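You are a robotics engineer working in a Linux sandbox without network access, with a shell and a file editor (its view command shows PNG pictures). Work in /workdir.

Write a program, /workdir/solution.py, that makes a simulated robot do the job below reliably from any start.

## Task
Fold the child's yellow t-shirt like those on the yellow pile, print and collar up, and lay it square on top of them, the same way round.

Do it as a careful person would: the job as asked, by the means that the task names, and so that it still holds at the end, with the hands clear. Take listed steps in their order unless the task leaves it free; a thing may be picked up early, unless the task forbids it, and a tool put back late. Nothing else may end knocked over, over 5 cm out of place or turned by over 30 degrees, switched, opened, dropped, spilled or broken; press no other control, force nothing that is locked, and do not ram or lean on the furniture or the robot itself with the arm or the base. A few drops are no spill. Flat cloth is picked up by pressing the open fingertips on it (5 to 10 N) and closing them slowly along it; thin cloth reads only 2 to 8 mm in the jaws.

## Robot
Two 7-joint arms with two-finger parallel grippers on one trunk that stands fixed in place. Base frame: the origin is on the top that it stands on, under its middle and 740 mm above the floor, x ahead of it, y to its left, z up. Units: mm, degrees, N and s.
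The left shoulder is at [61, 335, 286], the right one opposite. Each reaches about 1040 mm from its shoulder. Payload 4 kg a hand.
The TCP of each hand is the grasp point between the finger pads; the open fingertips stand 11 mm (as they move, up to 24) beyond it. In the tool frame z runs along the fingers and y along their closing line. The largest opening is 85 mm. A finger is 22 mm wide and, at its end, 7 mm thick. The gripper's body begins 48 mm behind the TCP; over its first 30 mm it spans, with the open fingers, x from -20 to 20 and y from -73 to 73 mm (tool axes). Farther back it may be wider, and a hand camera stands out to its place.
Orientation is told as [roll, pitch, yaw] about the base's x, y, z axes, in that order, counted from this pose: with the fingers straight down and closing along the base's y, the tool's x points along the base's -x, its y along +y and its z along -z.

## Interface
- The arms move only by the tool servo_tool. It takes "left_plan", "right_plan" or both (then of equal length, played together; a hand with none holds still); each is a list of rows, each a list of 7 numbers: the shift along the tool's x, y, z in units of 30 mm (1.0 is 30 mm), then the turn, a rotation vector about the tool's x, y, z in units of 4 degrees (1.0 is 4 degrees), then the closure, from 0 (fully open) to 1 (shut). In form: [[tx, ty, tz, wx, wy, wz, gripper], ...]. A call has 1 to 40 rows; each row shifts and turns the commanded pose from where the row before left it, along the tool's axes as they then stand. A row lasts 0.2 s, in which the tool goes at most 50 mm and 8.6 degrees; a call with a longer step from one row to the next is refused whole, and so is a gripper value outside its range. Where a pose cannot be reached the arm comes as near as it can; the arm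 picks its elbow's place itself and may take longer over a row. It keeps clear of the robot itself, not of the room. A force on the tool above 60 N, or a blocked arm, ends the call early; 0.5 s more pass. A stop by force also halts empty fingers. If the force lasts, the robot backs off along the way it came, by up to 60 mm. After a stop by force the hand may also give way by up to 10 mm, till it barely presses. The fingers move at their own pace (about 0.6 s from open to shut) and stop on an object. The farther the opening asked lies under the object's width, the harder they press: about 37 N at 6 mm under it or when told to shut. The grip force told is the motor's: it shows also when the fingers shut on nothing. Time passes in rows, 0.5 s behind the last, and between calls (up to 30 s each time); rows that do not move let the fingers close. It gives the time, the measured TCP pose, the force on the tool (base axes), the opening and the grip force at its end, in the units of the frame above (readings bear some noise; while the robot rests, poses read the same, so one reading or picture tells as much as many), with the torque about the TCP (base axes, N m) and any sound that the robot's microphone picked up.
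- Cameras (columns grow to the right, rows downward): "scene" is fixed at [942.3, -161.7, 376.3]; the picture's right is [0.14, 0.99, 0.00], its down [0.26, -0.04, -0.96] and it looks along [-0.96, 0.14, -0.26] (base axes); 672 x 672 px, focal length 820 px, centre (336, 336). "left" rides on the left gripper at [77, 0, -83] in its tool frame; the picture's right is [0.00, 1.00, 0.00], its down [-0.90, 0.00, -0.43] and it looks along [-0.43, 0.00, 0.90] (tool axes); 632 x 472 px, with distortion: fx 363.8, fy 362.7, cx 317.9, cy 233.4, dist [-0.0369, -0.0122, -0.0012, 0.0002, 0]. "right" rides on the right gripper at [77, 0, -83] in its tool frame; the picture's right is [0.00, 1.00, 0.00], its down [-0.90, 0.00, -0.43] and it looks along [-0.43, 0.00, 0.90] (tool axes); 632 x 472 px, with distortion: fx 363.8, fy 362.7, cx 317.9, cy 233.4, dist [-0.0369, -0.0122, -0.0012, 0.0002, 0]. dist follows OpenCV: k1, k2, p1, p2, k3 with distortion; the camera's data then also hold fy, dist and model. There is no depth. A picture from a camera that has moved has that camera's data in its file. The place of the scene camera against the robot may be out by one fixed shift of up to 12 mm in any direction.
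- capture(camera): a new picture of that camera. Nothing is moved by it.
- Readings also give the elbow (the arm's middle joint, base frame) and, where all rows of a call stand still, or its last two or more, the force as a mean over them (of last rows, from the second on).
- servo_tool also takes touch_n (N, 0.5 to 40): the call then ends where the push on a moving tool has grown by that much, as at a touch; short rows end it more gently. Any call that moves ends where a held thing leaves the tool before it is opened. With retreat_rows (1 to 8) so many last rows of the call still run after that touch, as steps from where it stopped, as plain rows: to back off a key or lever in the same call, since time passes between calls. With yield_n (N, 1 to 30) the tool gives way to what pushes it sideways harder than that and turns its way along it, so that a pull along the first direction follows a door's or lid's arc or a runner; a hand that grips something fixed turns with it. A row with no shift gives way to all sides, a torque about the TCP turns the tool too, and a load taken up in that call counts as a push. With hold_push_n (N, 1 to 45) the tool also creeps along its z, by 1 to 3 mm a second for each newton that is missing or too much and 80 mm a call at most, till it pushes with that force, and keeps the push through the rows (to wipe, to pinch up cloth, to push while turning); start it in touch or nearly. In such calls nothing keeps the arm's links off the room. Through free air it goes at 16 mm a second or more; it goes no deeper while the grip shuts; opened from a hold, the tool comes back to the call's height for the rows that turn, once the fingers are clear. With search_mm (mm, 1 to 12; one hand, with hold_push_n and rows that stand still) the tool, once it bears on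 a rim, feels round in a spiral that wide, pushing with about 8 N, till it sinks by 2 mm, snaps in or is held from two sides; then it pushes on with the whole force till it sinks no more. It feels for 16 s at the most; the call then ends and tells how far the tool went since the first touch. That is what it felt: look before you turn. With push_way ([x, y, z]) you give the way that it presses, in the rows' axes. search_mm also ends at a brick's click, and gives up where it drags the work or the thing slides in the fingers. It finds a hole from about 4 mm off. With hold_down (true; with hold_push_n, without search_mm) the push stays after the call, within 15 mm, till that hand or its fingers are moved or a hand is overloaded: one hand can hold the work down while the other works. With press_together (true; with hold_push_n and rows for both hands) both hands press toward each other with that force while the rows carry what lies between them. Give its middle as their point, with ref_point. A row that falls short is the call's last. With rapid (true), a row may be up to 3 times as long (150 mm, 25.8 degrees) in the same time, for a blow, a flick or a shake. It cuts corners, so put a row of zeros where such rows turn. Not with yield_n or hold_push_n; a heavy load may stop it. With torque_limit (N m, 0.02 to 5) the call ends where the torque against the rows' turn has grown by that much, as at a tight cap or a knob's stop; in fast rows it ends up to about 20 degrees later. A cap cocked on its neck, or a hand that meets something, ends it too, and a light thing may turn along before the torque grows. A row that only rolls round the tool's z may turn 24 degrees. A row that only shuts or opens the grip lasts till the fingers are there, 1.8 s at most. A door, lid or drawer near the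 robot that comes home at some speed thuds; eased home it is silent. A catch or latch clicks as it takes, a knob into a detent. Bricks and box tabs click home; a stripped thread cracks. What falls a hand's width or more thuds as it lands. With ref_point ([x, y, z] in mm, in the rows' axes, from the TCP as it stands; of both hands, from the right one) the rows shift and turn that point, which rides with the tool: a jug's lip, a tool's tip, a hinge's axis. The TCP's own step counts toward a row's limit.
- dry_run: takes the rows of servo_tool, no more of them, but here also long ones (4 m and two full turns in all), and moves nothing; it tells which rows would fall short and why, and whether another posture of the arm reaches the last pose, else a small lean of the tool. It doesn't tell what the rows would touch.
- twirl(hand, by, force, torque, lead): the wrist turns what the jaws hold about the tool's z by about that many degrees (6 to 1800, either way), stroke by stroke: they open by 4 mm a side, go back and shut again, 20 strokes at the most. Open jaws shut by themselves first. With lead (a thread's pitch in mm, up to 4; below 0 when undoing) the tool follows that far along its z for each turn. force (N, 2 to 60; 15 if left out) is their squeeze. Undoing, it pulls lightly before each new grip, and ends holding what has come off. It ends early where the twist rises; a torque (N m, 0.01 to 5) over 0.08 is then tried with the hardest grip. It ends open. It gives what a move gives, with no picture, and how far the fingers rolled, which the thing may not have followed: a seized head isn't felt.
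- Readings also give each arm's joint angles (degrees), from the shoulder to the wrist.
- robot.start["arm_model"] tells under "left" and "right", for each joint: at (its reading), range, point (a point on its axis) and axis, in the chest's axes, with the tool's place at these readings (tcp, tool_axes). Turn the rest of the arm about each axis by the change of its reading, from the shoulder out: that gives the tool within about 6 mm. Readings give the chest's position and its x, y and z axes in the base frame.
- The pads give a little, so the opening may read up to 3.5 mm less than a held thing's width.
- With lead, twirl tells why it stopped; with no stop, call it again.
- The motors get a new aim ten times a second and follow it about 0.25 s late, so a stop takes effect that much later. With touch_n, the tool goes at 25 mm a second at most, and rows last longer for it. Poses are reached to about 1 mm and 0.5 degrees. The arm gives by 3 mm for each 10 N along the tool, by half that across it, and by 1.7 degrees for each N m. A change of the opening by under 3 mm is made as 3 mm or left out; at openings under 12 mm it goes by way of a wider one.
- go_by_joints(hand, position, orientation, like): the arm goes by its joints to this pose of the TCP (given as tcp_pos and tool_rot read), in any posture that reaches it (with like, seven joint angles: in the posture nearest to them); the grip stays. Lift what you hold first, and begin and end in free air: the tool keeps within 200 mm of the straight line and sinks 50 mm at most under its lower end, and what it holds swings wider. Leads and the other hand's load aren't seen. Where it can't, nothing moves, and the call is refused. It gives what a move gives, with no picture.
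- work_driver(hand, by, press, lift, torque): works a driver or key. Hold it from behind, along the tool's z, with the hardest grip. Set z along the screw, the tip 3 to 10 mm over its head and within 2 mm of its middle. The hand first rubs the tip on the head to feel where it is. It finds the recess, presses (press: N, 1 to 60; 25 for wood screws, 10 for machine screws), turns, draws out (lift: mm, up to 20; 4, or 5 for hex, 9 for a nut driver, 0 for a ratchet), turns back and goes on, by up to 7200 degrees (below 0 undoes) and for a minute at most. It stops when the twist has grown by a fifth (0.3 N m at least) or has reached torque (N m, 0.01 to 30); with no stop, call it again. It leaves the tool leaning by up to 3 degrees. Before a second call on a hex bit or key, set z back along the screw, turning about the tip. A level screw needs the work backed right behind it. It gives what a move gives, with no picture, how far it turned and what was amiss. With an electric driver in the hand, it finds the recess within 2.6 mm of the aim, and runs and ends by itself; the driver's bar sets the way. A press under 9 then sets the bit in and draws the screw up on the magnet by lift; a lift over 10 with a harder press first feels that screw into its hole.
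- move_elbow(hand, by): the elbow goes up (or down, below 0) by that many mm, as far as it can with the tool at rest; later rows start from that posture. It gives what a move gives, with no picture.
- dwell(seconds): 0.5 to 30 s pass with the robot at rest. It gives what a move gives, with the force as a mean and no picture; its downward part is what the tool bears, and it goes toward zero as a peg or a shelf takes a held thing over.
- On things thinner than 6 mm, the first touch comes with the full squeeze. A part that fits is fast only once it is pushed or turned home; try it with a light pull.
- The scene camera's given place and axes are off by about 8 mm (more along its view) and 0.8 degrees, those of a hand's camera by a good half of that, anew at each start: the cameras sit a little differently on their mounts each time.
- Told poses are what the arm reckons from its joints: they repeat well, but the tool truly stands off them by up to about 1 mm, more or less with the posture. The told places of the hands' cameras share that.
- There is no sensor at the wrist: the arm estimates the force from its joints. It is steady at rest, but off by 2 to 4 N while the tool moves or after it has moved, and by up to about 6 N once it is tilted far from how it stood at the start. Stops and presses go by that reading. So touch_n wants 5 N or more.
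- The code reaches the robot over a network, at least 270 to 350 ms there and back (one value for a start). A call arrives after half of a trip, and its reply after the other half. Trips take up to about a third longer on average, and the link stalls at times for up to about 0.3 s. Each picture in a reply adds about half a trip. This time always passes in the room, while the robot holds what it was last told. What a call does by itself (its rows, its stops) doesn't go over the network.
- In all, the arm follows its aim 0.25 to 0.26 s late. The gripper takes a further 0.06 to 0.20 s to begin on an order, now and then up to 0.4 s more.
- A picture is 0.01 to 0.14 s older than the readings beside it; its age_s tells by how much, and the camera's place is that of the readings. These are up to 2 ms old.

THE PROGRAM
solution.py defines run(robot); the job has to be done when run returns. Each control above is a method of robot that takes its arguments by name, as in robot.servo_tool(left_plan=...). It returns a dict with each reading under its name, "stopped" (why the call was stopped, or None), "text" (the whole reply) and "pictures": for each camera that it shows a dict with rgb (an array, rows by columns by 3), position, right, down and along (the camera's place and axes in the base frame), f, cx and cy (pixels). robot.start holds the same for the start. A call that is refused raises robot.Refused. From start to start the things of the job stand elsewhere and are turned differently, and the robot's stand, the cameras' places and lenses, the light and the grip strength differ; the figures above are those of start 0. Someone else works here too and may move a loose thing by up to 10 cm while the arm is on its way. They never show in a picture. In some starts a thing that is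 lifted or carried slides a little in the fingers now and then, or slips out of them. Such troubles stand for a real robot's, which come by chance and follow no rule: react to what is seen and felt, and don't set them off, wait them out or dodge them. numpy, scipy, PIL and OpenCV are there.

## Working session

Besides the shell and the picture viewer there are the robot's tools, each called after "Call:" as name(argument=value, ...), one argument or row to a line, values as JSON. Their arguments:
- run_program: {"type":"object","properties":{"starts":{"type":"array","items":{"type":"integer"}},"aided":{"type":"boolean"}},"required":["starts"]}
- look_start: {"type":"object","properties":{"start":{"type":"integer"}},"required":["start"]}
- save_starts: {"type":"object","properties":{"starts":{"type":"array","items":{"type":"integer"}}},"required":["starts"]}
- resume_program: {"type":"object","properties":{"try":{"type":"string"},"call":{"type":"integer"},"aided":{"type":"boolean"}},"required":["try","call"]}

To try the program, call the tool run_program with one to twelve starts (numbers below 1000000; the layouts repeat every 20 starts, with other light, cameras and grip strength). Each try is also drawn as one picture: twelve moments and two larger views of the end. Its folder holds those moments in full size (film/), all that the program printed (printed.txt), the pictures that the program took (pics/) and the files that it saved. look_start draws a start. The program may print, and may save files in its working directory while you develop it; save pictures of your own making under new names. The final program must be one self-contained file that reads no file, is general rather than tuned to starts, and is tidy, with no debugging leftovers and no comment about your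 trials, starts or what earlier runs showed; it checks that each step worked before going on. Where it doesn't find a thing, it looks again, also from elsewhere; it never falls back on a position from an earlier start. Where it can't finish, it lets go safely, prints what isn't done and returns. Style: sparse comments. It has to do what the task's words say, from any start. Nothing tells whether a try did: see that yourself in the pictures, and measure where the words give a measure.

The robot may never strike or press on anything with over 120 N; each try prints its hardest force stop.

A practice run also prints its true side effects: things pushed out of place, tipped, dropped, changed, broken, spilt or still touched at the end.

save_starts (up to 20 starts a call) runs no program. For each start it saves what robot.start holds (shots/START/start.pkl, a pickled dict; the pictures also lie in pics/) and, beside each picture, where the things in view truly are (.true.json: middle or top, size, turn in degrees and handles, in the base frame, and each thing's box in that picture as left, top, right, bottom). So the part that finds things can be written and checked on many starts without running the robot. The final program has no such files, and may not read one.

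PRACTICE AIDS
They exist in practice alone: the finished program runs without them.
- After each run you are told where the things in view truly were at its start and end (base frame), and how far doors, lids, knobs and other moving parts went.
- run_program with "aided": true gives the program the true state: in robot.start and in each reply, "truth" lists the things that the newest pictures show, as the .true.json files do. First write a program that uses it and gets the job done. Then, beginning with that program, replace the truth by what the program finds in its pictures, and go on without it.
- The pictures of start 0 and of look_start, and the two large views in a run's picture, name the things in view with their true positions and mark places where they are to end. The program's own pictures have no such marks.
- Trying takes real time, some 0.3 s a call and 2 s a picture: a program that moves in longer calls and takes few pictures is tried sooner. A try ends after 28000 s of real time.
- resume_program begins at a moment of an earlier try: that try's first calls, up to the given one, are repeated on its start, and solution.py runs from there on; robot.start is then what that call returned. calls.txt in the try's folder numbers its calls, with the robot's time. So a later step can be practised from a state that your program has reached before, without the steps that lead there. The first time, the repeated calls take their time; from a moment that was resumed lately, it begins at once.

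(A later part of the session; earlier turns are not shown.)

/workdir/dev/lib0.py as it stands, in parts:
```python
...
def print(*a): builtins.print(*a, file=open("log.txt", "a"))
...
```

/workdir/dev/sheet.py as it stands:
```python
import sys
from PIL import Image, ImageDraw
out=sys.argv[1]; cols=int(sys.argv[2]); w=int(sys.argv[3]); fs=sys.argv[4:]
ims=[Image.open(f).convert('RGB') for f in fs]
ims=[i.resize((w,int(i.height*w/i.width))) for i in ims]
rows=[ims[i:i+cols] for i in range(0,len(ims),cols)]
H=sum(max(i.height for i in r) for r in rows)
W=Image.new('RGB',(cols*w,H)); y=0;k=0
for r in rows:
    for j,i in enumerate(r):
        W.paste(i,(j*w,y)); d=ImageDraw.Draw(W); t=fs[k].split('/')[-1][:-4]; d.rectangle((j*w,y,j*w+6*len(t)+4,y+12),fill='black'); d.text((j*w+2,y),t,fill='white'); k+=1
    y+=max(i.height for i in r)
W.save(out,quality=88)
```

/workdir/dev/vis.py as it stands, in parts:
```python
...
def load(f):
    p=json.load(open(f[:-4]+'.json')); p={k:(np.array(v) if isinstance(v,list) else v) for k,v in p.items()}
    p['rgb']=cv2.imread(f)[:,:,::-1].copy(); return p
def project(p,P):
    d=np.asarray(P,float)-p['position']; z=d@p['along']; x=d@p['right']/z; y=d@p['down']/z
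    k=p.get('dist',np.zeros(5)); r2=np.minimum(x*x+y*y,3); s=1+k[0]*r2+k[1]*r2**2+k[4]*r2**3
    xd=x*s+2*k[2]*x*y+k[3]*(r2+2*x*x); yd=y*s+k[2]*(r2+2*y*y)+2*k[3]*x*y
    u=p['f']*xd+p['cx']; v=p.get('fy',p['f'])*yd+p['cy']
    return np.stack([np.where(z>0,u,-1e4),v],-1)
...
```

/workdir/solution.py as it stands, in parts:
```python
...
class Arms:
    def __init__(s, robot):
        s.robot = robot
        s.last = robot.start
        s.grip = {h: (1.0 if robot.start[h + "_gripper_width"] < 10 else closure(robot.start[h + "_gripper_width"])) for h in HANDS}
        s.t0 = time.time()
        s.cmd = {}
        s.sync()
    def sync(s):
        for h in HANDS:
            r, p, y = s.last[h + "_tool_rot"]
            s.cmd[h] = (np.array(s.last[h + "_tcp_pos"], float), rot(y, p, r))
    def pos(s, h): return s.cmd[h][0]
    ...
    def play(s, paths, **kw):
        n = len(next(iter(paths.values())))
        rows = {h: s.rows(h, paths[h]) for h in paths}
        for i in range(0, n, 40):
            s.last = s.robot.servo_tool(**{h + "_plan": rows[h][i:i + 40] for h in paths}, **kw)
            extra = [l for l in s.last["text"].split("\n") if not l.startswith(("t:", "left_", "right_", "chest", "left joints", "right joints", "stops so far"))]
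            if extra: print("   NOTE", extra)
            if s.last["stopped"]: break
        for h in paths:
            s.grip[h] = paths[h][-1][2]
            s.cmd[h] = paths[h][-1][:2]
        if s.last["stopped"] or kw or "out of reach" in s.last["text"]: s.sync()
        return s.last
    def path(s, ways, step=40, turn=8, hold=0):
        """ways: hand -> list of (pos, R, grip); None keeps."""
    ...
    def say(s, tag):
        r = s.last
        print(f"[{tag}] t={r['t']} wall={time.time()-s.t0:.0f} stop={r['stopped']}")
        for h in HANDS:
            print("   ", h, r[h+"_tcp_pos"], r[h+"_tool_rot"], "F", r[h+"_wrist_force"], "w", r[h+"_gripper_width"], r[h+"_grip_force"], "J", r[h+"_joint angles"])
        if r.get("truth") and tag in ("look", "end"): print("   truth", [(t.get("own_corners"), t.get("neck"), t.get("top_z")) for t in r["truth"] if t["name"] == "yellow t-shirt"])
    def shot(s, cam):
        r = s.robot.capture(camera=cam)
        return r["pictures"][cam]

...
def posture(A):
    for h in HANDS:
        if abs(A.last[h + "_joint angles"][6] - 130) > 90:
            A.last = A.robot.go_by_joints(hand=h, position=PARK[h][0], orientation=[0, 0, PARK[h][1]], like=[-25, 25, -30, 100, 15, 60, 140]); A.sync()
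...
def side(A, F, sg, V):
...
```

View /workdir/v/a.jpg

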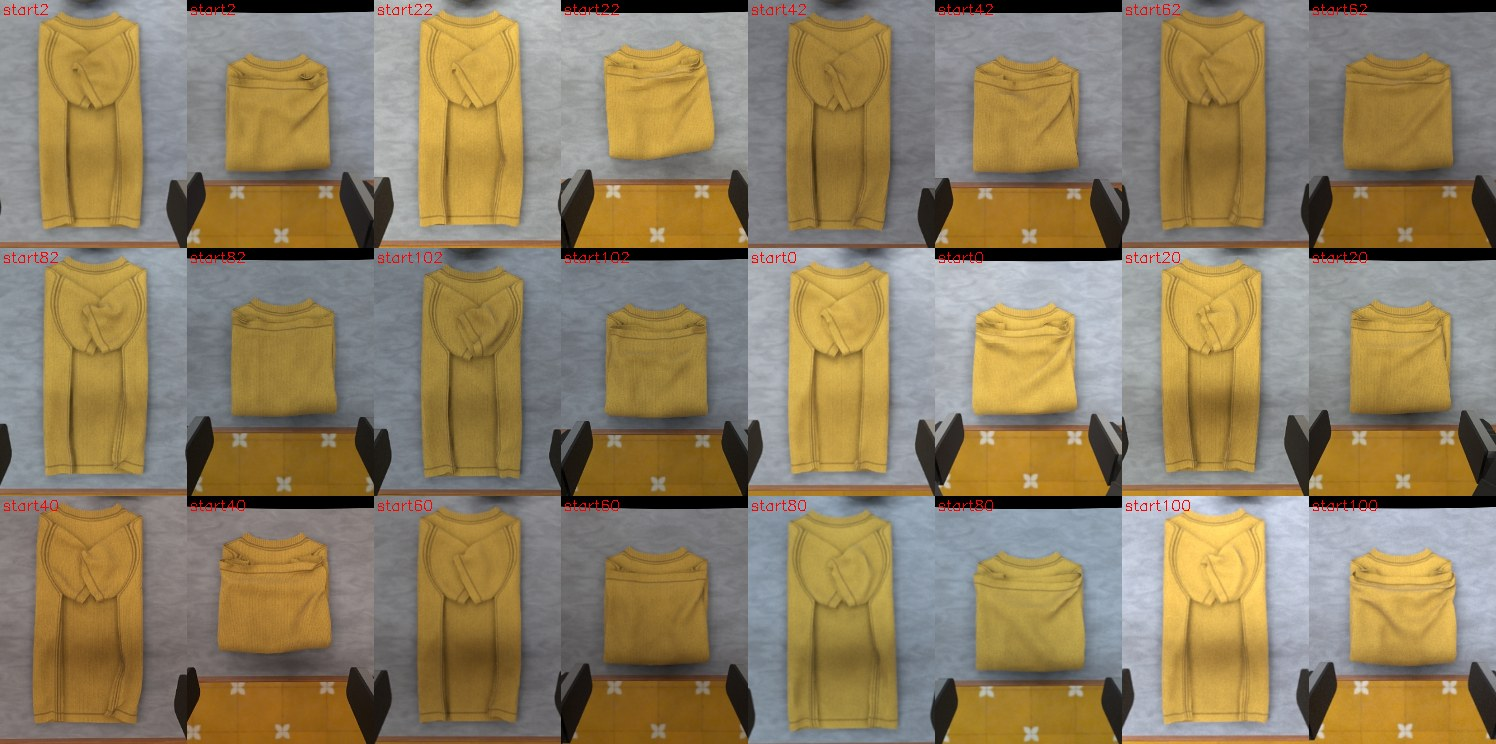

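```bash
cd /workdir && python dev/sheet.py v/b.jpg 2 632 runs/009_start2/pics/062_left.png runs/009_start40/pics/06*_left.png $(ls runs/009_start40/pics/*_right.png | sed -n '2p;4p'); python - <<'E'
import json,glob,numpy as np
for k in range(20):
    import pickle
    fs=glob.glob(f'/workdir/shots/{k}/**/*scene*.true.json',recursive=True)+glob.glob(f'/workdir/shots/{k}/**/*left*.true.json',recursive=True)
    seen={}
    for f in fs:
        d=json.load(open(f))
        d=d if isinstance(d,list) else d.get('things',d)
        for t in d:
            if t['name']=='yellow t-shirt': seen['s']=np.round(np.mean(np.array(t['own_corners'])[:2,:2],0))
            if t['name']=='folded yellow t-shirt' and t['centre'][2]>20: seen['p']=(t['centre'][:2],t['yaw']-90)
    print(k,seen)
E
```

```text
0 {'s': array([460., -40.]), 'p': ([367.0, 256.0], -1.0)}
1 {'s': array([520.,  -0.]), 'p': ([305.0, 425.0], -14.0)}
2 {'s': array([460.,  10.]), 'p': ([357.0, 339.0], -2.0)}
3 {'s': array([460.,  10.]), 'p': ([282.0, 363.0], 13.0)}
4 {'s': array([460.,  10.]), 'p': ([361.0, 334.0], 8.0)}
5 {'s': array([460.,  10.]), 'p': ([283.0, 353.0], 10.0)}
6 {'s': array([524., -64.]), 'p': ([394.0, 356.0], -22.0)}
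7 {'s': array([545.,   0.]), 'p': ([416.0, 368.0], 9.0)}
8 {'s': array([510.,  10.]), 'p': ([419.0, 268.0], 0.0)}
9 {'s': array([460.,  10.]), 'p': ([359.0, 349.0], 12.0)}
10 {'s': array([460.,  60.]), 'p': ([304.0, 421.0], -16.0)}
11 {'s': array([460., 110.]), 'p': ([351.0, 400.0], 3.0)}
12 {'s': array([474., -98.]), 'p': ([358.0, 305.0], -5.0)}
13 {'s': array([510.,  10.]), 'p': ([395.0, 359.0], -17.0)}
14 {'s': array([510.,  10.]), 'p': ([410.0, 355.0], 14.0)}
15 {'s': array([460.,  10.]), 'p': ([363.0, 282.0], 10.0)}
16 {'s': array([510.,  60.]), 'p': ([379.0, 393.0], -4.0)}
17 {'s': array([460.,  10.]), 'p': ([364.0, 332.0], -4.0)}
18 {'s': array([510., -90.]), 'p': ([417.0, 229.0], 7.0)}
19 {'s': array([460., -40.]), 'p': ([342.0, 262.0], 9.0)}
```

View /workdir/v/b.jpg

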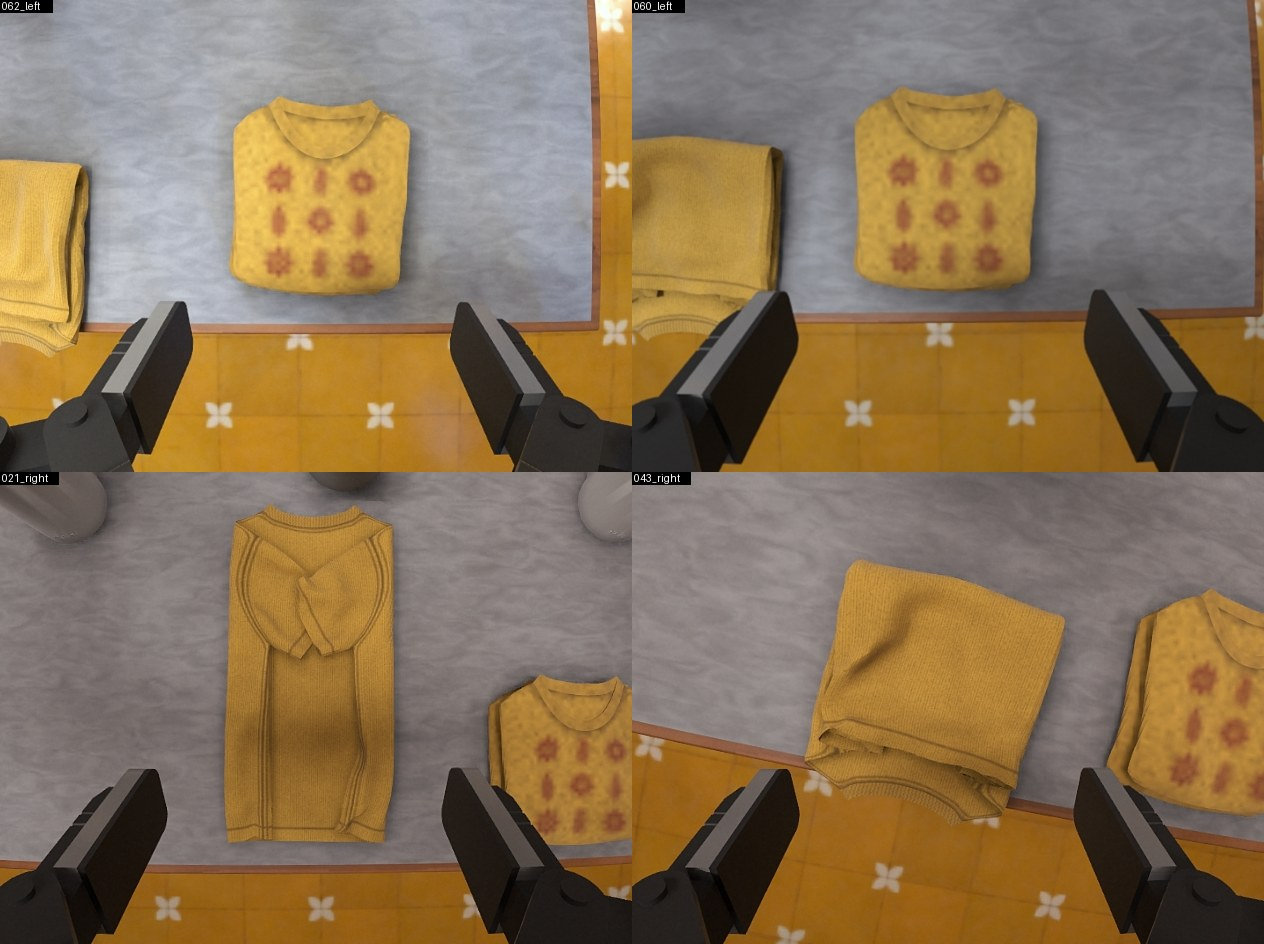

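```bash
mkdir -p /workdir/dev && cd /workdir && cat > dev/main.py <<'E'
"""Folds a t-shirt that lies print down and lays it, print up, on the pile beside it.

Both sides go in, the hem goes up to the collar, the packet is turned half round under
the fingertips, and both hands lift it by its fold and turn it over onto the pile.
"""
import cv2
import numpy as np
from scipy import ndimage, optimize, spatial, stats
from scipy.spatial.transform import Rotation

HANDS = ("left", "right")
SIDE = {"left": 1, "right": -1}
UP = np.array([0.0, 0.0, 1.0])
DOWN = np.diag([-1.0, 1.0, -1.0])

SHOULDER = {h: np.array([61.0, 335.0 * SIDE[h], 286.0]) for h in HANDS}
WRIST_BEHIND_TIPS = 334
WRIST_REACH = (274, 712)
REST_JOINTS = [-25, 28, -35, 95, 18, 62, 135]
SPLAY = 21  # outward lean that keeps the cameras of two facing hands apart

GRID_ORIGIN = np.array([0, -520])
GRID = np.stack(np.meshgrid(np.arange(680.0), np.arange(1180.0), indexing="ij"), -1) + GRID_ORIGIN

V = dict(bite=25, sbite=24, hbite=20, hk=0.65, hend=18, tbite=28, tth=7, lean=10, bulge=0.4, tilt=20, drag=20, tend=16, tbrush=30, tdip=0, over=6)


class Trouble(Exception):
    """A step did not work."""


# ---------------------------------------------------------------- geometry

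def turn(axis, degrees):
    return Rotation.from_rotvec(np.asarray(axis) / np.linalg.norm(axis) * degrees, degrees=True).as_matrix()


def tool(yaw=0, pitch=0, roll=0):
    return Rotation.from_euler("xyz", [roll, pitch, yaw], degrees=True).as_matrix() @ DOWN


def closure(width):
    return float(np.clip(1 - width / 85, 0, 1))


def tips_beyond_tcp(width):
    return np.sqrt(57.15 ** 2 - (width / 2 - 6) ** 2) - 32.97


def tips_at(point, R, width, inward=None):
    """Pose with the fingertips' lowest corner at point; with inward, that of the finger on that side."""
    point = point + UP * 11 * abs(R[2, 0])
    if inward is not None:
        point = point - R[:, 1] * np.sign(R[:, 1] @ inward) * width / 2
    return point - R[:, 2] * tips_beyond_tcp(width), R, closure(width)


def wrist_distance(hand, point, R):
    return np.linalg.norm(point - R[:, 2] * WRIST_BEHIND_TIPS - SHOULDER[hand])


class Frame:
    """Axes on the table: a along the garment, b to the left of a."""

    def __init__(self, origin, yaw):
        self.origin = np.array([origin[0], origin[1], 0.0])
        self.yaw = yaw
        self.a = np.array([np.cos(np.radians(yaw)), np.sin(np.radians(yaw)), 0.0])
        self.b = np.cross(UP, self.a)

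    def at(self, a, b, z=0):
        return self.origin + a * self.a + b * self.b + z * UP

    def local(self, points):
        offset = np.asarray(points)[..., :2] - self.origin[:2]
        return offset @ self.a[:2], offset @ self.b[:2]


def pitched_in_reach(hand, point, F, pitch):
    """Tool closing along F.b, pitched back at least as far as the elbow needs."""
    while pitch < 45 and wrist_distance(hand, point, tool(F.yaw, pitch)) < WRIST_REACH[0]:
        pitch += 1
    return pitch


def facing(points, F, pitch):
    """Rotations of two facing hands that close along F.a, as near to pitch as the arms reach."""
    def rotation(hand, pitch, splay):
        return turn(F.b, pitch) @ turn(F.a, -SIDE[hand] * splay) @ tool(F.yaw + SIDE[hand] * 90)

    def cost(hand, p, splay):
        distance = wrist_distance(hand, points[hand], rotation(hand, p, splay))
        beyond = max(0, WRIST_REACH[0] - distance, distance - WRIST_REACH[1])
        return (p - pitch) ** 2 + 3 * (splay - SPLAY) ** 2 + 100 * beyond ** 2

    found = {h: optimize.minimize(lambda x: cost(h, *x), [pitch, SPLAY], bounds=[(-20, 45), (SPLAY, 45)]).x
             for h in HANDS}
    return {h: rotation(h, *found[h]) for h in HANDS}


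# ---------------------------------------------------------------- arms

class Arms:
    """Moves the hands through poses (position, rotation, closure) given in the base frame."""

    def __init__(self, robot):
        self.robot = robot
        self.now = robot.start
        self.aim = {h: self.measured(h) + (closure(self.width(h)),) for h in HANDS}

    def measured(self, hand):
        roll, pitch, yaw = self.now[hand + "_tool_rot"]
        return np.array(self.now[hand + "_tcp_pos"], float), tool(yaw, pitch, roll)

    def width(self, hand):
        return self.now[hand + "_gripper_width"]

    def shifted(self, hand, by, grip=None):
        position, R, closed = self.aim[hand]
        return position + by, R, closed if grip is None else grip

    def rows(self, ways, step):
        rows, at = {h: [] for h in ways}, dict(self.aim)
        for goals in zip(*ways.values()):
            goals = dict(zip(ways, goals))
            shift = {h: goals[h][0] - at[h][0] for h in ways}
            spin = {h: Rotation.from_matrix(at[h][1].T @ goals[h][1]).as_rotvec(degrees=True) for h in ways}
            count = int(max(max(np.linalg.norm(shift[h]) / step, np.linalg.norm(spin[h]) / 8.3) for h in ways)) + 1
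            for h in ways:
                for i in range(count):
                    R = at[h][1] @ Rotation.from_rotvec(spin[h] * i / count, degrees=True).as_matrix()
                    grip = at[h][2] + (goals[h][2] - at[h][2]) * (i + 1) / count
                    rows[h].append([*(R.T @ shift[h] / count / 30), *(spin[h] / count / 4), min(max(grip, 0), 1)])
            at.update(goals)
        return rows

    def move(self, ways, step=45, **options):
        """Plays hand -> poses. Returns whether an asked-for touch ended the move."""
        rows = self.rows(ways, step)
        for first in range(0, len(next(iter(rows.values()))), 40):
            plans = {h + "_plan": rows[h][first:first + 40] for h in ways}
            try:
                self.now = self.robot.servo_tool(**plans, **options)
            except self.robot.Refused as refusal:
                self.resume({h: self.aim[h][2] for h in ways})
                raise Trouble(f"a move was refused ({refusal})")
            short = "out of reach" in self.now["text"]
            if self.now["stopped"] or short:
                self.resume({h: rows[h][first:first + 40][-1][6] for h in ways})
            if self.now["stopped"]:
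                if "touch_n" in options:
                    return True
                raise Trouble(f"a move was stopped ({self.now['stopped']})")
            if short:
                log("SHORT", self.now["text"])
                if any(np.linalg.norm(self.aim[h][0] - ways[h][-1][0]) > 15 for h in ways):
                    raise Trouble("a pose was out of reach")
                return False
        self.aim.update({h: ways[h][-1] for h in ways})
        return False

    def resume(self, grips):
        for hand, grip in grips.items():
            self.aim[hand] = self.measured(hand) + (grip,)

    def rest(self, hands=HANDS):
        """Takes the hands to their own sides and the arms to their usual posture."""
        for hand in hands:
            position, yaw = np.array([430.0, 360.0 * SIDE[hand], 240.0]), 35 * SIDE[hand]
            if np.abs(np.subtract(self.now[hand + "_joint angles"], REST_JOINTS)).max() < 20 \
                    and np.linalg.norm(self.aim[hand][0] - position) < 5:
                continue
            try:
                self.now = self.robot.go_by_joints(hand=hand, position=list(position), orientation=[0, 0, yaw],
                                                   like=REST_JOINTS)
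                self.resume({hand: self.aim[hand][2]})
                if not self.now["stopped"]:
                    self.aim[hand] = (position, tool(yaw), self.aim[hand][2])
            except self.robot.Refused as refusal:
                log("REFUSED", refusal)
                self.move({hand: [(position, tool(yaw), self.aim[hand][2])]})

    def touch(self, hand, point, R, start):
        """Lowers the open fingertips onto what lies at point and returns their height."""
        self.move({hand: [tips_at(point + UP * (start + 70), R, 85), tips_at(point + UP * start, R, 85)]})
        if not self.move({hand: [tips_at(point - UP * 2, R, 85)]}, step=3, touch_n=6):
            raise Trouble("the fingertips felt nothing")
        return self.aim[hand][0][2] - tips_beyond_tcp(85)

    def pinch(self, points, R, bite, inward, height):
        """One finger pins the cloth at the point while the other sweeps the edge up against it."""
        width = {h: bite[h] + 8 for h in points}
        self.move({h: [tips_at(points[h] + UP * (height[h] + 10), R[h], width[h], inward)] for h in points})
        self.move({h: [tips_at(points[h] + UP * height[h], R[h], width[h], inward)] for h in points}, step=6)
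        say(self, "down")
        self.move({h: [tips_at(points[h] + UP * height[h], R[h], width[h] * (5.5 - i) / 5.5, inward)[:2]
                       + (closure(width[h] * (6 - i) / 5),) for i in range(1, 7)] for h in points})
        say(self, "shut")

    def holds(self):
        return all(self.width(h) > 0.6 for h in HANDS)

    def let_go(self, points, R, way, brush=35, dip=2, width=20):
        """Opens, and strokes the pinched edge flat on the way out."""
        self.move({h: [tips_at(points[h] + way, R[h], 0)[:2] + (closure(width),),
                       tips_at(points[h] + way * 5, R[h], width),
                       tips_at(points[h] + way * (5 + brush) / 2 - UP * dip, R[h], width),
                       tips_at(points[h] + way * brush - UP * dip, R[h], width),
                       tips_at(points[h] + way * (brush + 10) + UP * 35, R[h], width)] for h in points})

    def rise(self, height=150):
        ways = {h: [self.shifted(h, UP * (height - self.aim[h][0][2]))] for h in HANDS if self.aim[h][0][2] < height}
        if ways:
            self.move(ways)


# ---------------------------------------------------------------- vision

def camera_pose(picture, fix):
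    axes = np.stack([picture["right"], picture["down"], picture["along"]], 1)
    return picture["position"] + axes @ fix[:3], axes @ Rotation.from_rotvec(fix[3:], degrees=True).as_matrix()


def from_above(picture, z, fix):
    """The picture laid onto the level z at 1 mm a pixel; black where the camera does not see."""
    position, axes = camera_pose(picture, fix)
    rays = (np.dstack([GRID, np.full(GRID.shape[:2], z)]) - position) @ axes
    depth = np.maximum(rays[..., 2], 1)
    x, y = rays[..., 0] / depth, rays[..., 1] / depth
    k1, k2, p1, p2, k3 = picture.get("dist", np.zeros(5))
    r2 = np.minimum(x * x + y * y, 2)
    scale = 1 + r2 * (k1 + r2 * (k2 + r2 * k3))
    u = picture["cx"] + picture["f"] * (x * scale + 2 * p1 * x * y + p2 * (r2 + 2 * x * x))
    v = picture["cy"] + picture.get("fy", picture["f"]) * (y * scale + p1 * (r2 + 2 * y * y) + 2 * p2 * x * y)
    u[r2 >= 2] = -9
    rgb = cv2.GaussianBlur(np.ascontiguousarray(picture["rgb"]), (0, 0), 0.7)
    return cv2.remap(rgb, u.astype(np.float32), v.astype(np.float32), cv2.INTER_LINEAR)


def colours(image):
    """Masks of the yellow cloth with its red print, of the print alone, and of the grey table."""
    r, g, b = np.moveaxis(image.astype(np.float32) + 1, -1, 0)
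    warm = (b < 0.72 * g) & (r > 35)
    cloth_tone = np.median((g / r)[warm]) if warm.any() else 0.8
    printed = (g < 0.8 * cloth_tone * r) & (r > 45)
    grey = (b > 0.8 * g) & (g > 0.8 * r)
    return warm | printed, printed, grey & (g > 0.45 * np.median(g[grey & (g > 8)]))


def table_end(picture):
    """x of the table's far edge at y = 0, and its slope."""
    grey = colours(from_above(picture, 0, np.zeros(6)))[2]
    labels, _ = ndimage.label(ndimage.binary_opening(grey, np.ones((5, 5))))
    table = labels == np.bincount(labels[labels > 0]).argmax()
    columns = [j for j in range(0, table.shape[1], 4) if table[:, j].sum() > 20]
    ends = np.array([np.flatnonzero(table[:, j])[-1] for j in columns]) + GRID_ORIGIN[0]
    ys = np.array(columns) + GRID_ORIGIN[1]
    lines = [(x, s) for s in np.arange(-0.15, 0.15, 0.005) for x in np.unique(np.round(ends - s * ys))]
    return max(lines, key=lambda line: np.sum(np.abs(ends - line[0] - line[1] * ys) < 2))


def profile(out, across, low, high):
    """How far an outline reaches in each narrow band between low and high."""
    bands = [(c, out[np.abs(across - c) <= 2]) for c in np.arange(low, high, 4)]
    found = np.array([(c, values.max()) for c, values in bands if len(values)])
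    if len(found) < 4:
        raise Trouble("a garment's outline has no straight edges")
    return found.T


class Patch:
    """A garment seen from above, with a frame in the middle of its straight end (hem or fold)."""

    def __init__(self, mask, printed, z):
        contour = max(cv2.findContours(mask.astype(np.uint8), cv2.RETR_EXTERNAL, cv2.CHAIN_APPROX_NONE)[0], key=len)
        points = ndimage.gaussian_filter1d(contour[:, 0, ::-1].astype(float), 2, axis=0, mode="wrap") + GRID_ORIGIN
        tangent = np.roll(points, -5, 0) - np.roll(points, 5, 0)
        normal = tangent[:, ::-1] * [1, -1] / np.maximum(np.linalg.norm(tangent, axis=1), 1e-6)[:, None]
        self.middle = GRID[mask].mean(0)
        self.normal = normal * np.sign(np.sum((points - self.middle) * normal))
        self.outline = points + 0.5 * self.normal
        self.area = mask.sum()
        self.print_points = GRID[printed & ndimage.binary_erosion(mask, iterations=12)]
        self.z = z

    def square(self, heading):
        """Fits the straight end that faces about along heading, and the sides next to it."""
        grain = np.angle(np.sum((self.normal @ [1, 1j]) ** 4), deg=True) / 4
        F = Frame(self.middle, heading + (grain - heading + 45) % 90 - 45)
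        for _ in range(3):
            a, b = F.local(self.outline)
            low, high = max(a.min() + 50, a.max() - 190), a.max() - 20
            left, right = (stats.theilslopes(*profile(s * b, a, low, high)[::-1])[:2] for s in (1, -1))
            sides = [s * (line[1] + line[0] * (low + high) / 2) for s, line in ((1, left), (-1, right))]
            end = stats.theilslopes(*profile(a, b, sides[1] + 15, sides[0] - 15)[::-1])[:2]
            slope = (left[0] - right[0] - 2 * end[0]) / 4
            mid = np.mean(sides)
            reach = end[1] + end[0] * mid
            F = Frame(F.at(reach, mid + slope * (reach - (low + high) / 2)), F.yaw + np.degrees(np.arctan(slope)))
        self.frame, self.width = F, sides[0] - sides[1]
        self.a, self.b = F.local(self.outline)
        self.length = -self.a.min()
        return self

    def end_at(self, b):
        return np.median(profile(self.a, self.b, b - 10, b + 10)[1])

    def side_at(self, side, a):
        return np.median(profile(side * self.b, self.a, a - 10, a + 10)[1])

    def has_print(self):
        return len(self.print_points) > 0.03 * self.area


class Eyes:
    def __init__(self, arms):
        self.arms = arms
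        self.fix = {h: np.zeros(6) for h in HANDS}
        self.table = None

    def capture(self, hand):
        return self.arms.robot.capture(camera=hand)["pictures"][hand]

    def look(self, hand, spot, height, yaw=None):
        """A picture straight down onto spot."""
        yaw = (45 if hand == "left" else 0) if yaw is None else yaw
        self.arms.rest([h for h in HANDS if h != hand])
        self.arms.move({hand: [(Frame(spot, yaw).at(35, 0, height), tool(yaw, 25), 0.0)]})
        return self.capture(hand)

    def table_x(self, y):
        return self.table[0] + self.table[1] * y

    def masks(self, hand, picture, z):
        image = from_above(picture, z, self.fix[hand])
        position, _ = camera_pose(picture, self.fix[hand])
        ground = position[:2] + (GRID - position[:2]) * position[2] / (position[2] - z)
        image[ground[..., 0] > self.table_x(ground[..., 1]) + 1] = 0
        return colours(image)

    def patches(self, hand, picture, z):
        cloth, printed, _ = self.masks(hand, picture, z)
        labels, count = ndimage.label(ndimage.binary_opening(cloth, np.ones((7, 7))))
        areas = np.bincount(labels.ravel())
        return [Patch(ndimage.binary_fill_holes(labels == i), printed, z)
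                for i in range(1, count + 1) if areas[i] > 6000]

    def calibrate(self, hand, views):
        """Finds how the camera sits on its mount from (picture, patch) pairs of one flat outline."""
        def on_table(picture, patch, fix):
            position, axes = camera_pose(picture, self.fix[hand])
            rays = (np.column_stack([patch.outline, np.full(len(patch.outline), patch.z)]) - position) @ axes
            position, axes = camera_pose(picture, fix)
            rays = rays @ axes.T
            return (position + rays * ((patch.z - position[2]) / rays[:, 2:]))[:, :2]

        def gaps(fix, pairs):
            first, *others = (on_table(*view, fix) for view in views)
            along_normal = [np.sum((points[i] - first[j]) * views[0][1].normal[j], 1)
                            for points, (i, j) in zip(others, pairs)]
            return np.concatenate(along_normal + [fix / [1, 1, 1, 0.1, 0.1, 0.1] / 3])

        fix = self.fix[hand]
        for limit in (20, 8, 4):
            first, *others = (on_table(*view, fix) for view in views)
            pairs = []
            for points, (_, patch) in zip(others, views[1:]):
                distance, nearest = spatial.cKDTree(first).query(points)
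                good = np.flatnonzero((distance < limit) & (np.sum(patch.normal * views[0][1].normal[nearest], 1) > 0.9))
                pairs.append((good[::4], nearest[good[::4]]))
            fix = optimize.least_squares(gaps, fix, args=(pairs,), loss="soft_l1").x
        log("FIX", fix.round(2), np.std(gaps(fix, pairs)).round(2))
        if np.abs(fix[:3]).max() < 15 and np.abs(fix[3:]).max() < 2:
            self.fix[hand] = fix

    def displacement(self, hand, patch):
        """How far the patch's outline is now from where it was seen."""
        cloth, _, grey = self.masks(hand, self.capture(hand), patch.z)
        steps = np.arange(-120, 121, 4)
        shifts = np.stack(np.meshgrid(steps, steps), -1).reshape(-1, 2)

        def sample(mask, offset):
            cells = np.rint((patch.outline + offset * patch.normal)[::6] + shifts[:, None] - GRID_ORIGIN)
            return ndimage.map_coordinates(mask, np.moveaxis(cells, -1, 0), order=0)

        score = np.sum(sample(cloth, -8) & sample(grey, 8), 1)
        distance = np.linalg.norm(shifts, axis=1)
        log("DISP", hand, score[distance < 9].max(), score.max(), shifts[score.argmax()])
        return 0.0 if score[distance < 9].max() >= 0.7 * score.max() else distance[score.argmax()]


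# ---------------------------------------------------------------- the job

class Job:
    def __init__(self, robot):
        self.arms = Arms(robot)
        self.eyes = Eyes(self.arms)
        self.shirt = self.pile = None

    def find(self, hand, spot, height, z, fits, heading, name):
        """Looks down near spot, then from around it, for a patch that fits."""
        for offset in ([0, 0], [0, -90], [0, 90], [-70, 0], [60, 0]):
            picture = self.eyes.look(hand, np.add(spot[:2], offset), height)
            found = [p for p in self.eyes.patches(hand, picture, z) if fits(p)]
            if found:
                return min(found, key=lambda p: np.linalg.norm(p.middle - spot[:2])).square(heading)
        raise Trouble(f"the {name} was not found")

    def survey(self):
        arms, eyes = self.arms, self.eyes
        arms.rest()
        views = []
        for spot in ([370, 0], [370, -170], [370, 150]):
            picture = eyes.look("right", spot, 335)
            eyes.table = table_end(picture)
            views = [(picture, p) for p in eyes.patches("right", picture, 3) if p.area > 70000]
            if views:
                break
        else:
            raise Trouble("the shirt was not found")
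        x, y = views[0][1].middle
        for spot, height, yaw in (([x + 110, y - 70], 170, 0), ([x + 30, y - 30], 320, -90)):
            picture = eyes.look("right", spot, height, yaw)
            views += [(picture, p) for p in eyes.patches("right", picture, 3) if p.area > 50000]
        eyes.calibrate("right", views)
        self.shirt = views[0][1].square(0)
        self.see_pile(np.array([350, y + 300]), 30)
        arms.rest(["left"])
        self.see_shirt()
        self.half_width = self.shirt.width / 2
        if self.shirt.has_print() or self.shirt.a[np.abs(self.shirt.b).argmax()] > -self.shirt.length / 2:
            raise Trouble("the shirt does not lie print down with its collar toward the robot")

    def see_shirt(self):
        spot = self.shirt.frame.at(-165, 0)
        self.shirt = self.find("right", spot, 335, 3, lambda p: p.area > 45000 and not p.has_print(), 0, "shirt")
        log("SHIRT", self.shirt.frame.origin.round(1), round(self.shirt.frame.yaw, 1), round(self.shirt.length), round(self.shirt.width))

    def see_packet(self, spot, heading):
        self.shirt = self.find("right", spot, 260, 13, lambda p: not p.has_print(), heading, "folded shirt")
        log("PACKET", self.shirt.frame.origin.round(1), round(self.shirt.frame.yaw, 1), round(self.shirt.length), round(self.shirt.width))

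    def see_pile(self, spot, z):
        for _ in range(2):
            pile = self.find("left", spot, 290, z, lambda p: p.has_print() and 22000 < p.area < 50000, 0, "pile")
            centred = np.linalg.norm(pile.middle - spot[:2]) < 45
            spot = pile.middle
            if centred:
                break
        if pile.frame.local(pile.print_points)[0].mean() < -pile.length / 2:
            raise Trouble("the pile's collars do not point toward the robot")
        self.pile = pile
        log("PILE", pile.frame.at(-pile.length / 2, 0).round(1), round(pile.frame.yaw, 1), round(pile.length), round(pile.width))

    def approach(self, points, R, bite, inward, via):
        """Hovers over the grips and makes sure that the shirt still lies where it was seen."""
        self.arms.rest()
        self.arms.move({h: [tips_at(points[h] + via[h] + UP * 110, R[h], bite[h] + 8, inward),
                            tips_at(points[h] + UP * 55, R[h], bite[h] + 8, inward)] for h in HANDS})
        if self.eyes.displacement("right", self.shirt) > 0:
            log("MOVED")

    def fold_side(self, side):
        arms, shirt = self.arms, self.shirt
        sleeve, hem = HANDS[::side]
        F = Frame(shirt.frame.at(0, side * (shirt.width / 2 - self.half_width)), shirt.frame.yaw)
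        a, b = F.local(shirt.outline)
        tip = np.argmax(side * b)
        crease = self.pile.width / 2 + 3
        inward = -side * F.b
        bite = {sleeve: V["sbite"], hem: V["bite"]}
        along = {sleeve: a[tip] + 2, hem: shirt.end_at(side * (shirt.width / 2 - 25)) - 20}
        out = {sleeve: side * b[tip] - bite[sleeve],
               hem: shirt.side_at(side, -22) + self.half_width - shirt.width / 2 - bite[hem]}
        points = {h: F.at(along[h], side * out[h]) for h in HANDS}
        log("GRIPS", points)
        pitch = {h: pitched_in_reach(h, points[h], F, 0) for h in HANDS}
        R = {h: turn(F.a, -4 * side) @ tool(F.yaw, pitch[h]) for h in HANDS}
        self.approach(points, R, bite, inward, {sleeve: F.a * 40, hem: F.a * 0})
        arms.pinch(points, R, bite, inward, {sleeve: 0.5, hem: 0})
        if not arms.holds():
            raise Trouble("the side was not caught")

        ways = {h: [] for h in HANDS}
        gap = spatial.cKDTree(self.pile.outline).query(shirt.outline)[0].min()
        pull = max(0, 50 - gap) if side < 0 else 0
        if pull:
            F = Frame(F.at(0, side * pull), F.yaw)
            ways = {h: [tips_at(F.at(along[h], side * (out[h] - pull * t), 6), R[h], 0) for t in (0.8, 0.4, 0)] for h in HANDS}
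        for t in np.linspace(0, 1, 13)[1:]:
            for h in HANDS:
                radius = out[h] - crease
                short, low = (16, 14 + 2 * side) if h == sleeve else (V["over"], 12)
                points[h] = F.at(along[h], side * (crease + radius * np.cos(np.pi * t) + short * t),
                                 3 + 0.55 * radius * np.sin(np.pi * t) + (low - 3) * min(1, 3 * t))
                R[h] = turn(F.a, -4 * side * (1 - t)) @ tool(F.yaw, pitched_in_reach(h, points[h], F, pitch[h] * (1 - t)))
                ways[h].append(tips_at(points[h], R[h], 0))
        arms.move(ways, step=35)
        say(arms, "over")
        arms.let_go(points, R, inward)
        arms.move({sleeve: [arms.shifted(sleeve, UP * 100 - inward * 90 + F.a * 20)],
                   hem: [arms.shifted(hem, UP * 100 + inward * 150)]})
        arms.rest(["left"])
        self.see_shirt()

    def fold_half(self):
        arms, shirt = self.arms, self.shirt
        F, inward = shirt.frame, -shirt.frame.a
        bite = V["hbite"]
        across = {h: SIDE[h] * max(67, shirt.width / 2 - 23) for h in HANDS}
        points = {h: F.at(shirt.end_at(across[h]) - bite, across[h]) for h in HANDS}
        R = facing(points, F, 8)
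        self.approach(points, R, dict.fromkeys(HANDS, bite), inward, {h: SIDE[h] * F.b * 70 for h in HANDS})
        arms.pinch(points, R, dict.fromkeys(HANDS, bite), inward, dict.fromkeys(HANDS, 2))
        if not arms.holds():
            raise Trouble("the hem was not caught")

        chest = self.pile.length + 18
        pull = max(15, min(460, self.eyes.table_x(F.origin[1]) - 35) - F.at(chest - 15 - shirt.length, 0)[0])
        crease, radius = pull + chest - shirt.length, shirt.length - chest - bite
        ways = {h: [tips_at(F.at(pull * t - bite, across[h], 15), R[h], 0) for t in (0.2, 0.6, 1)] for h in HANDS}
        for t in np.linspace(0, 1, 15)[1:]:
            points = {h: F.at(crease + radius * np.cos(np.pi * t) + 14 * t, across[h],
                              15 + V["hk"] * radius * np.sin(np.pi * t) + (V["hend"] - 15) * t) for h in HANDS}
            R = facing(points, F, 8 * (1 - t))
            for h in HANDS:
                ways[h].append(tips_at(points[h], R[h], 0))
        arms.move(ways, step=35)
        say(arms, "half")
        arms.let_go(points, R, inward)
        arms.move({h: [arms.shifted(h, F.a * 80 + SIDE[h] * F.b * 70 + UP * 110)] for h in HANDS})
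        self.see_packet(F.at(crease - 100, 0), F.yaw)

    def turn_round(self):
        """Presses the packet and turns it till its fold faces the robot, out where both hands reach it."""
        arms, shirt = self.arms, self.shirt
        middle = shirt.frame.at(-shirt.length / 2, 0)
        y = min(0, self.pile.outline[:, 1].min() - shirt.width / 2 - 45)
        goal = np.array([min(440, self.eyes.table_x(y) - shirt.length / 2 + 25), y, 0])
        start, end = shirt.frame.yaw, -184
        height = arms.touch("right", middle, tool(start), 35) - 1
        way = [tips_at(middle + UP * height, tool(yaw), 85) for yaw in np.linspace(start, end, 32)]
        way.append(tips_at(goal + UP * height, tool(end), 85))
        arms.move({"right": way}, step=15)
        say(arms, "spun")
        arms.move({"right": [arms.shifted("right", UP * 40), arms.shifted("right", UP * 130)]}, step=30)
        arms.rest(["right"])
        self.size = shirt.length
        self.see_packet(goal - [30, 0, 0], 180)

    def measure_pile(self):
        self.see_pile(self.pile.middle, 30)
        self.pile_top = self.arms.touch("left", np.append(self.pile.middle + [25, 0], 0), tool(self.pile.frame.yaw + 90), 75)
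        log("TOP", self.pile_top)
        self.arms.rise(200)
        self.arms.rest(["left"])

    def lay_on_pile(self):
        arms, shirt, pile = self.arms, self.shirt, self.pile
        F = Frame(shirt.frame.origin, shirt.frame.yaw - 180)
        G, bite = pile.frame, V["tbite"]
        across = {h: SIDE[h] * max(67, shirt.width / 2 - 24) for h in HANDS}
        points = {h: F.at(bite - shirt.end_at(-across[h]), across[h]) for h in HANDS}
        R = facing(points, F, -V["lean"])
        self.approach(points, R, dict.fromkeys(HANDS, bite), F.a, {h: SIDE[h] * F.b * 70 + F.a * 20 for h in HANDS})
        arms.pinch(points, R, dict.fromkeys(HANDS, bite), F.a, dict.fromkeys(HANDS, V["tth"]))
        if not arms.holds():
            raise Trouble("the fold was not caught")

        hang = self.size - 0.7 * bite
        ways = {h: [] for h in HANDS}

        def add(frame, z, pitch):
            points.update({h: frame.at(0, across[h], z) for h in HANDS})
            R.update(facing(points, frame, pitch))
            for h in HANDS:
                ways[h].append(tips_at(points[h], R[h], 0))

        for t in np.linspace(0, 1, 8)[1:]:
            lifted = F.at(bite + 0.7 * hang * (1 - np.cos(t * np.pi / 2)), 0)
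            add(Frame(lifted, F.yaw), 12 + (hang - 10) * np.sin(t * np.pi / 2), -V["lean"] * (1 - t))
        near = -pile.length / 2 - self.size / 2
        over = G.at(near - V["drag"], 0)
        for t in np.linspace(0, 1, 15):
            t = t * t * (3 - 2 * t)
            add(Frame(lifted + (over - lifted) * t, F.yaw + (G.yaw - F.yaw) * t), self.pile_top + hang + 20, 0)
        arms.move(ways, step=30)
        say(arms, "hang")
        self.eyes.displacement("right", pile)
        arms.robot.capture(camera="scene")

        ways = {h: [] for h in HANDS}
        for t in np.linspace(0, 1, 15):
            forward = V["bulge"] * np.sin(t * np.pi / 2) + (1 - V["bulge"]) * t
            high = V["bulge"] * np.cos(t * np.pi / 2) + (1 - V["bulge"]) * (1 - t)
            add(Frame(G.at(near - V["drag"] * (1 - t) + hang * forward, 0), G.yaw),
                self.pile_top + V["tend"] * t - 0.7 * V["drag"] * (1 - t) + hang * high, V["tilt"] * t)
        arms.move(ways, step=25)
        say(arms, "laid")
        arms.robot.capture(camera="scene")
        arms.let_go(points, R, G.a, V["tbrush"], V["tdip"], 30)
        arms.move({h: [arms.shifted(h, SIDE[h] * G.b * 50 + UP * 110 - G.a * 30)] for h in HANDS})
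        self.eyes.look("left", pile.middle, 290)
        say(arms, "end")
        arms.rest()


def run(robot):
    setup()
    job = Job(robot)
    try:
        job.survey()
        job.fold_side(-1)
        job.fold_side(1)
        job.fold_half()
        job.turn_round()
        job.measure_pile()
        job.lay_on_pile()
    except Trouble as trouble:
        print("Not done:", trouble)
E
cat > dev/hook.py <<'E'


import os, time
T0 = time.time()
def log(*a): print(*a, file=open("log.txt", "a"))
def number(): return int(os.getcwd().split("start")[-1].split("_")[0])
def say(s, tag):
    r = s.now
    log(f"[{tag}] t={r['t']} wall={time.time()-T0:.0f}")
    for h in HANDS:
        log("   ", h, r[h+"_tcp_pos"], r[h+"_tool_rot"], "F", r[h+"_wrist_force"], "w", r[h+"_gripper_width"], r[h+"_grip_force"], "J", r[h+"_joint angles"])
def setup():
    V.update(VAR.get(number(), {})); log(VAR.get(number(), {}))
E
cat > dev/var.py <<'E'
VAR = {}
E
cat > dev/build.sh <<'E'
cd /workdir && cat dev/main.py dev/hook.py dev/var.py > solution.py && python -c "import solution" && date
E
sh dev/build.sh
cat > dev/t1.py <<'E'
import sys,glob,time; sys.path.insert(0,'/workdir'); sys.path.insert(0,'/workdir/dev')
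import solution as S, numpy as np
from vis import load
S.log=print
for d in ['009_start2','009_start40','009_start80','009_start100']:
    fs=sorted(glob.glob(f'/workdir/runs/{d}/pics/*_right.png'))
    E=S.Eyes(None)
    t=time.time()
    p=load(fs[1]); E.table=S.table_end(p); print(d,E.table,time.time()-t)
    for f,z,hd,hand in [(fs[1],3,0,'right'),(fs[2],13,0,'right'),(fs[3],13,180,'right'),(sorted(glob.glob(f'/workdir/runs/{d}/pics/*_left.png'))[-1],30,0,'left')]:
        for q in E.patches(hand,load(f),z):
            try:
                q.square(hd); print('  ',f[-13:],q.area,q.has_print(),len(q.print_points),q.frame.origin.round(),round(q.frame.yaw,1),round(q.length),round(q.width))
            except S.Trouble as e: print('  ',e)
    print(time.time()-t)
E
python dev/t1.py
```

```text
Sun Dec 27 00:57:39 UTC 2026
009_start2 (np.float64(493.0), np.float64(-0.004999999999999866)) 0.1629035472869873
   022_right.png 72114 False 0 [464.   6.   0.] 0.4 396 189
   022_right.png 30277 False 451 [460. 318.   0.] -3.0 201 162
   034_right.png 15531 False 33 [452. 270.   0.] -5.5 200 86
   034_right.png 36665 False 0 [473.   6.   0.] 1.3 211 186
   043_right.png 13195 False 22 [292. 243.   0.] 201.9 189 75
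   043_right.png 31831 False 0 [320. -10.   0.] 178.5 174 187
   a garment's outline has no straight edges
   /062_left.png 30760 True 960 [456. 334.   0.] -3.6 192 169
   /062_left.png 15320 False 0 [487.  56.   0.] -0.9 166 93
0.7706954479217529
009_start40 (np.float64(492.0), np.float64(-0.004999999999999866)) 0.10477185249328613
   021_right.png 77911 False 0 [462. -53.   0.] -0.9 404 202
   021_right.png 33065 False 925 [470. 259.   0.] 0.9 208 183
   034_right.png 39893 False 0 [445. -51.   0.] 1.4 214 199
   034_right.png 20752 False 200 [461. 209.   0.] -3.8 207 108
   043_right.png 28913 False 585 [269. 210.   0.] 194.3 214 145
   043_right.png 36504 False 0 [306.  -9.   0.] 176.4 191 200
   /060_left.png 32803 True 1363 [458. 249.   0.] -1.6 198 175
   /060_left.png 26837 False 0 [486.   9.   0.] 0.1 181 157
0.6537835597991943
009_start80 (np.float64(502.0), np.float64(-0.004999999999999866)) 0.10508179664611816
   021_right.png 76449 False 0 [472. -37.   0.] 0.8 401 200
   021_right.png 32547 False 387 [477. 258.   0.] -3.2 205 181
   034_right.png 38975 False 0 [478. -38.   0.] 0.4 213 193
   034_right.png 19671 False 66 [468. 211.   0.] -3.8 203 104
   043_right.png 28408 False 291 [278. 219.   0.] 192.3 209 145
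   043_right.png 33592 False 0 [326.   3.   0.] 176.8 180 194
   /061_left.png 29658 True 963 [469. 255.   0.] -1.8 188 167
   /061_left.png 28885 False 0 [496.  17.   0.] -0.9 165 179
0.6589632034301758
009_start100 (np.float64(485.0), np.float64(-0.004999999999999866)) 0.10215473175048828
   021_right.png 72701 False 0 [459. -41.   0.] 0.6 391 195
   021_right.png 31922 False 345 [466. 279.   0.] 8.7 206 172
   034_right.png 36887 False 0 [466. -41.   0.] -0.2 207 190
   034_right.png 20168 False 72 [459. 209.   0.] -3.8 199 109
   043_right.png 27850 False 265 [271. 218.   0.] 190.1 202 146
   043_right.png 32689 False 0 [308.  -0.   0.] 178.1 178 190
   /061_left.png 31173 True 1022 [462. 254.   0.] -1.8 193 171
   /061_left.png 28250 False 0 [480.  17.   0.] -0.4 169 172
0.6631481647491455
```

```bash
cd /workdir && python - <<'E'
s=open('dev/main.py').read()
s=s.replace("printed = (g < 0.8 * cloth_tone * r)","printed = (g < 0.85 * cloth_tone * r)")
s=s.replace("len(self.print_points) > 0.03 * self.area","len(self.print_points) > 0.025 * self.area")
s=s.replace("crease = self.pile.width / 2 + 3","crease = self.pile.width / 2")
s=s.replace("chest = self.pile.length + 18","chest = self.pile.length + 17")
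open('dev/main.py','w').write(s)
E
cat > dev/var.py <<'E'
VAR = {0: {}, 1: dict(lean=5), 2: dict(lean=0), 3: dict(tbite=22), 4: dict(tbite=36), 6: dict(tilt=0), 7: dict(tth=4), 8: dict(drag=50), 11: dict(bulge=0), 12: dict(bulge=0.8), 15: dict(drag=0), 18: dict(tilt=35, tend=10)}
E
sh dev/build.sh; python dev/t1.py | grep -E "left|034" | awk '{print $1,$2,$3,$4}' | paste - - - - 
```

```text
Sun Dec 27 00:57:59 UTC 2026
034_right.png 15531 False 218	034_right.png 36665 False 0	/062_left.png 30760 True 2478	/062_left.png 15320 False 1
034_right.png 39893 False 0	034_right.png 20752 True 1022	/060_left.png 32803 True 2933	/060_left.png 26837 False 2
034_right.png 38975 False 0	034_right.png 19671 True 865	/061_left.png 29658 True 2445	/061_left.png 28885 False 0
034_right.png 36887 False 0	034_right.png 20168 True 759	/061_left.png 31173 True 2575	/061_left.png 28250 False 0
```

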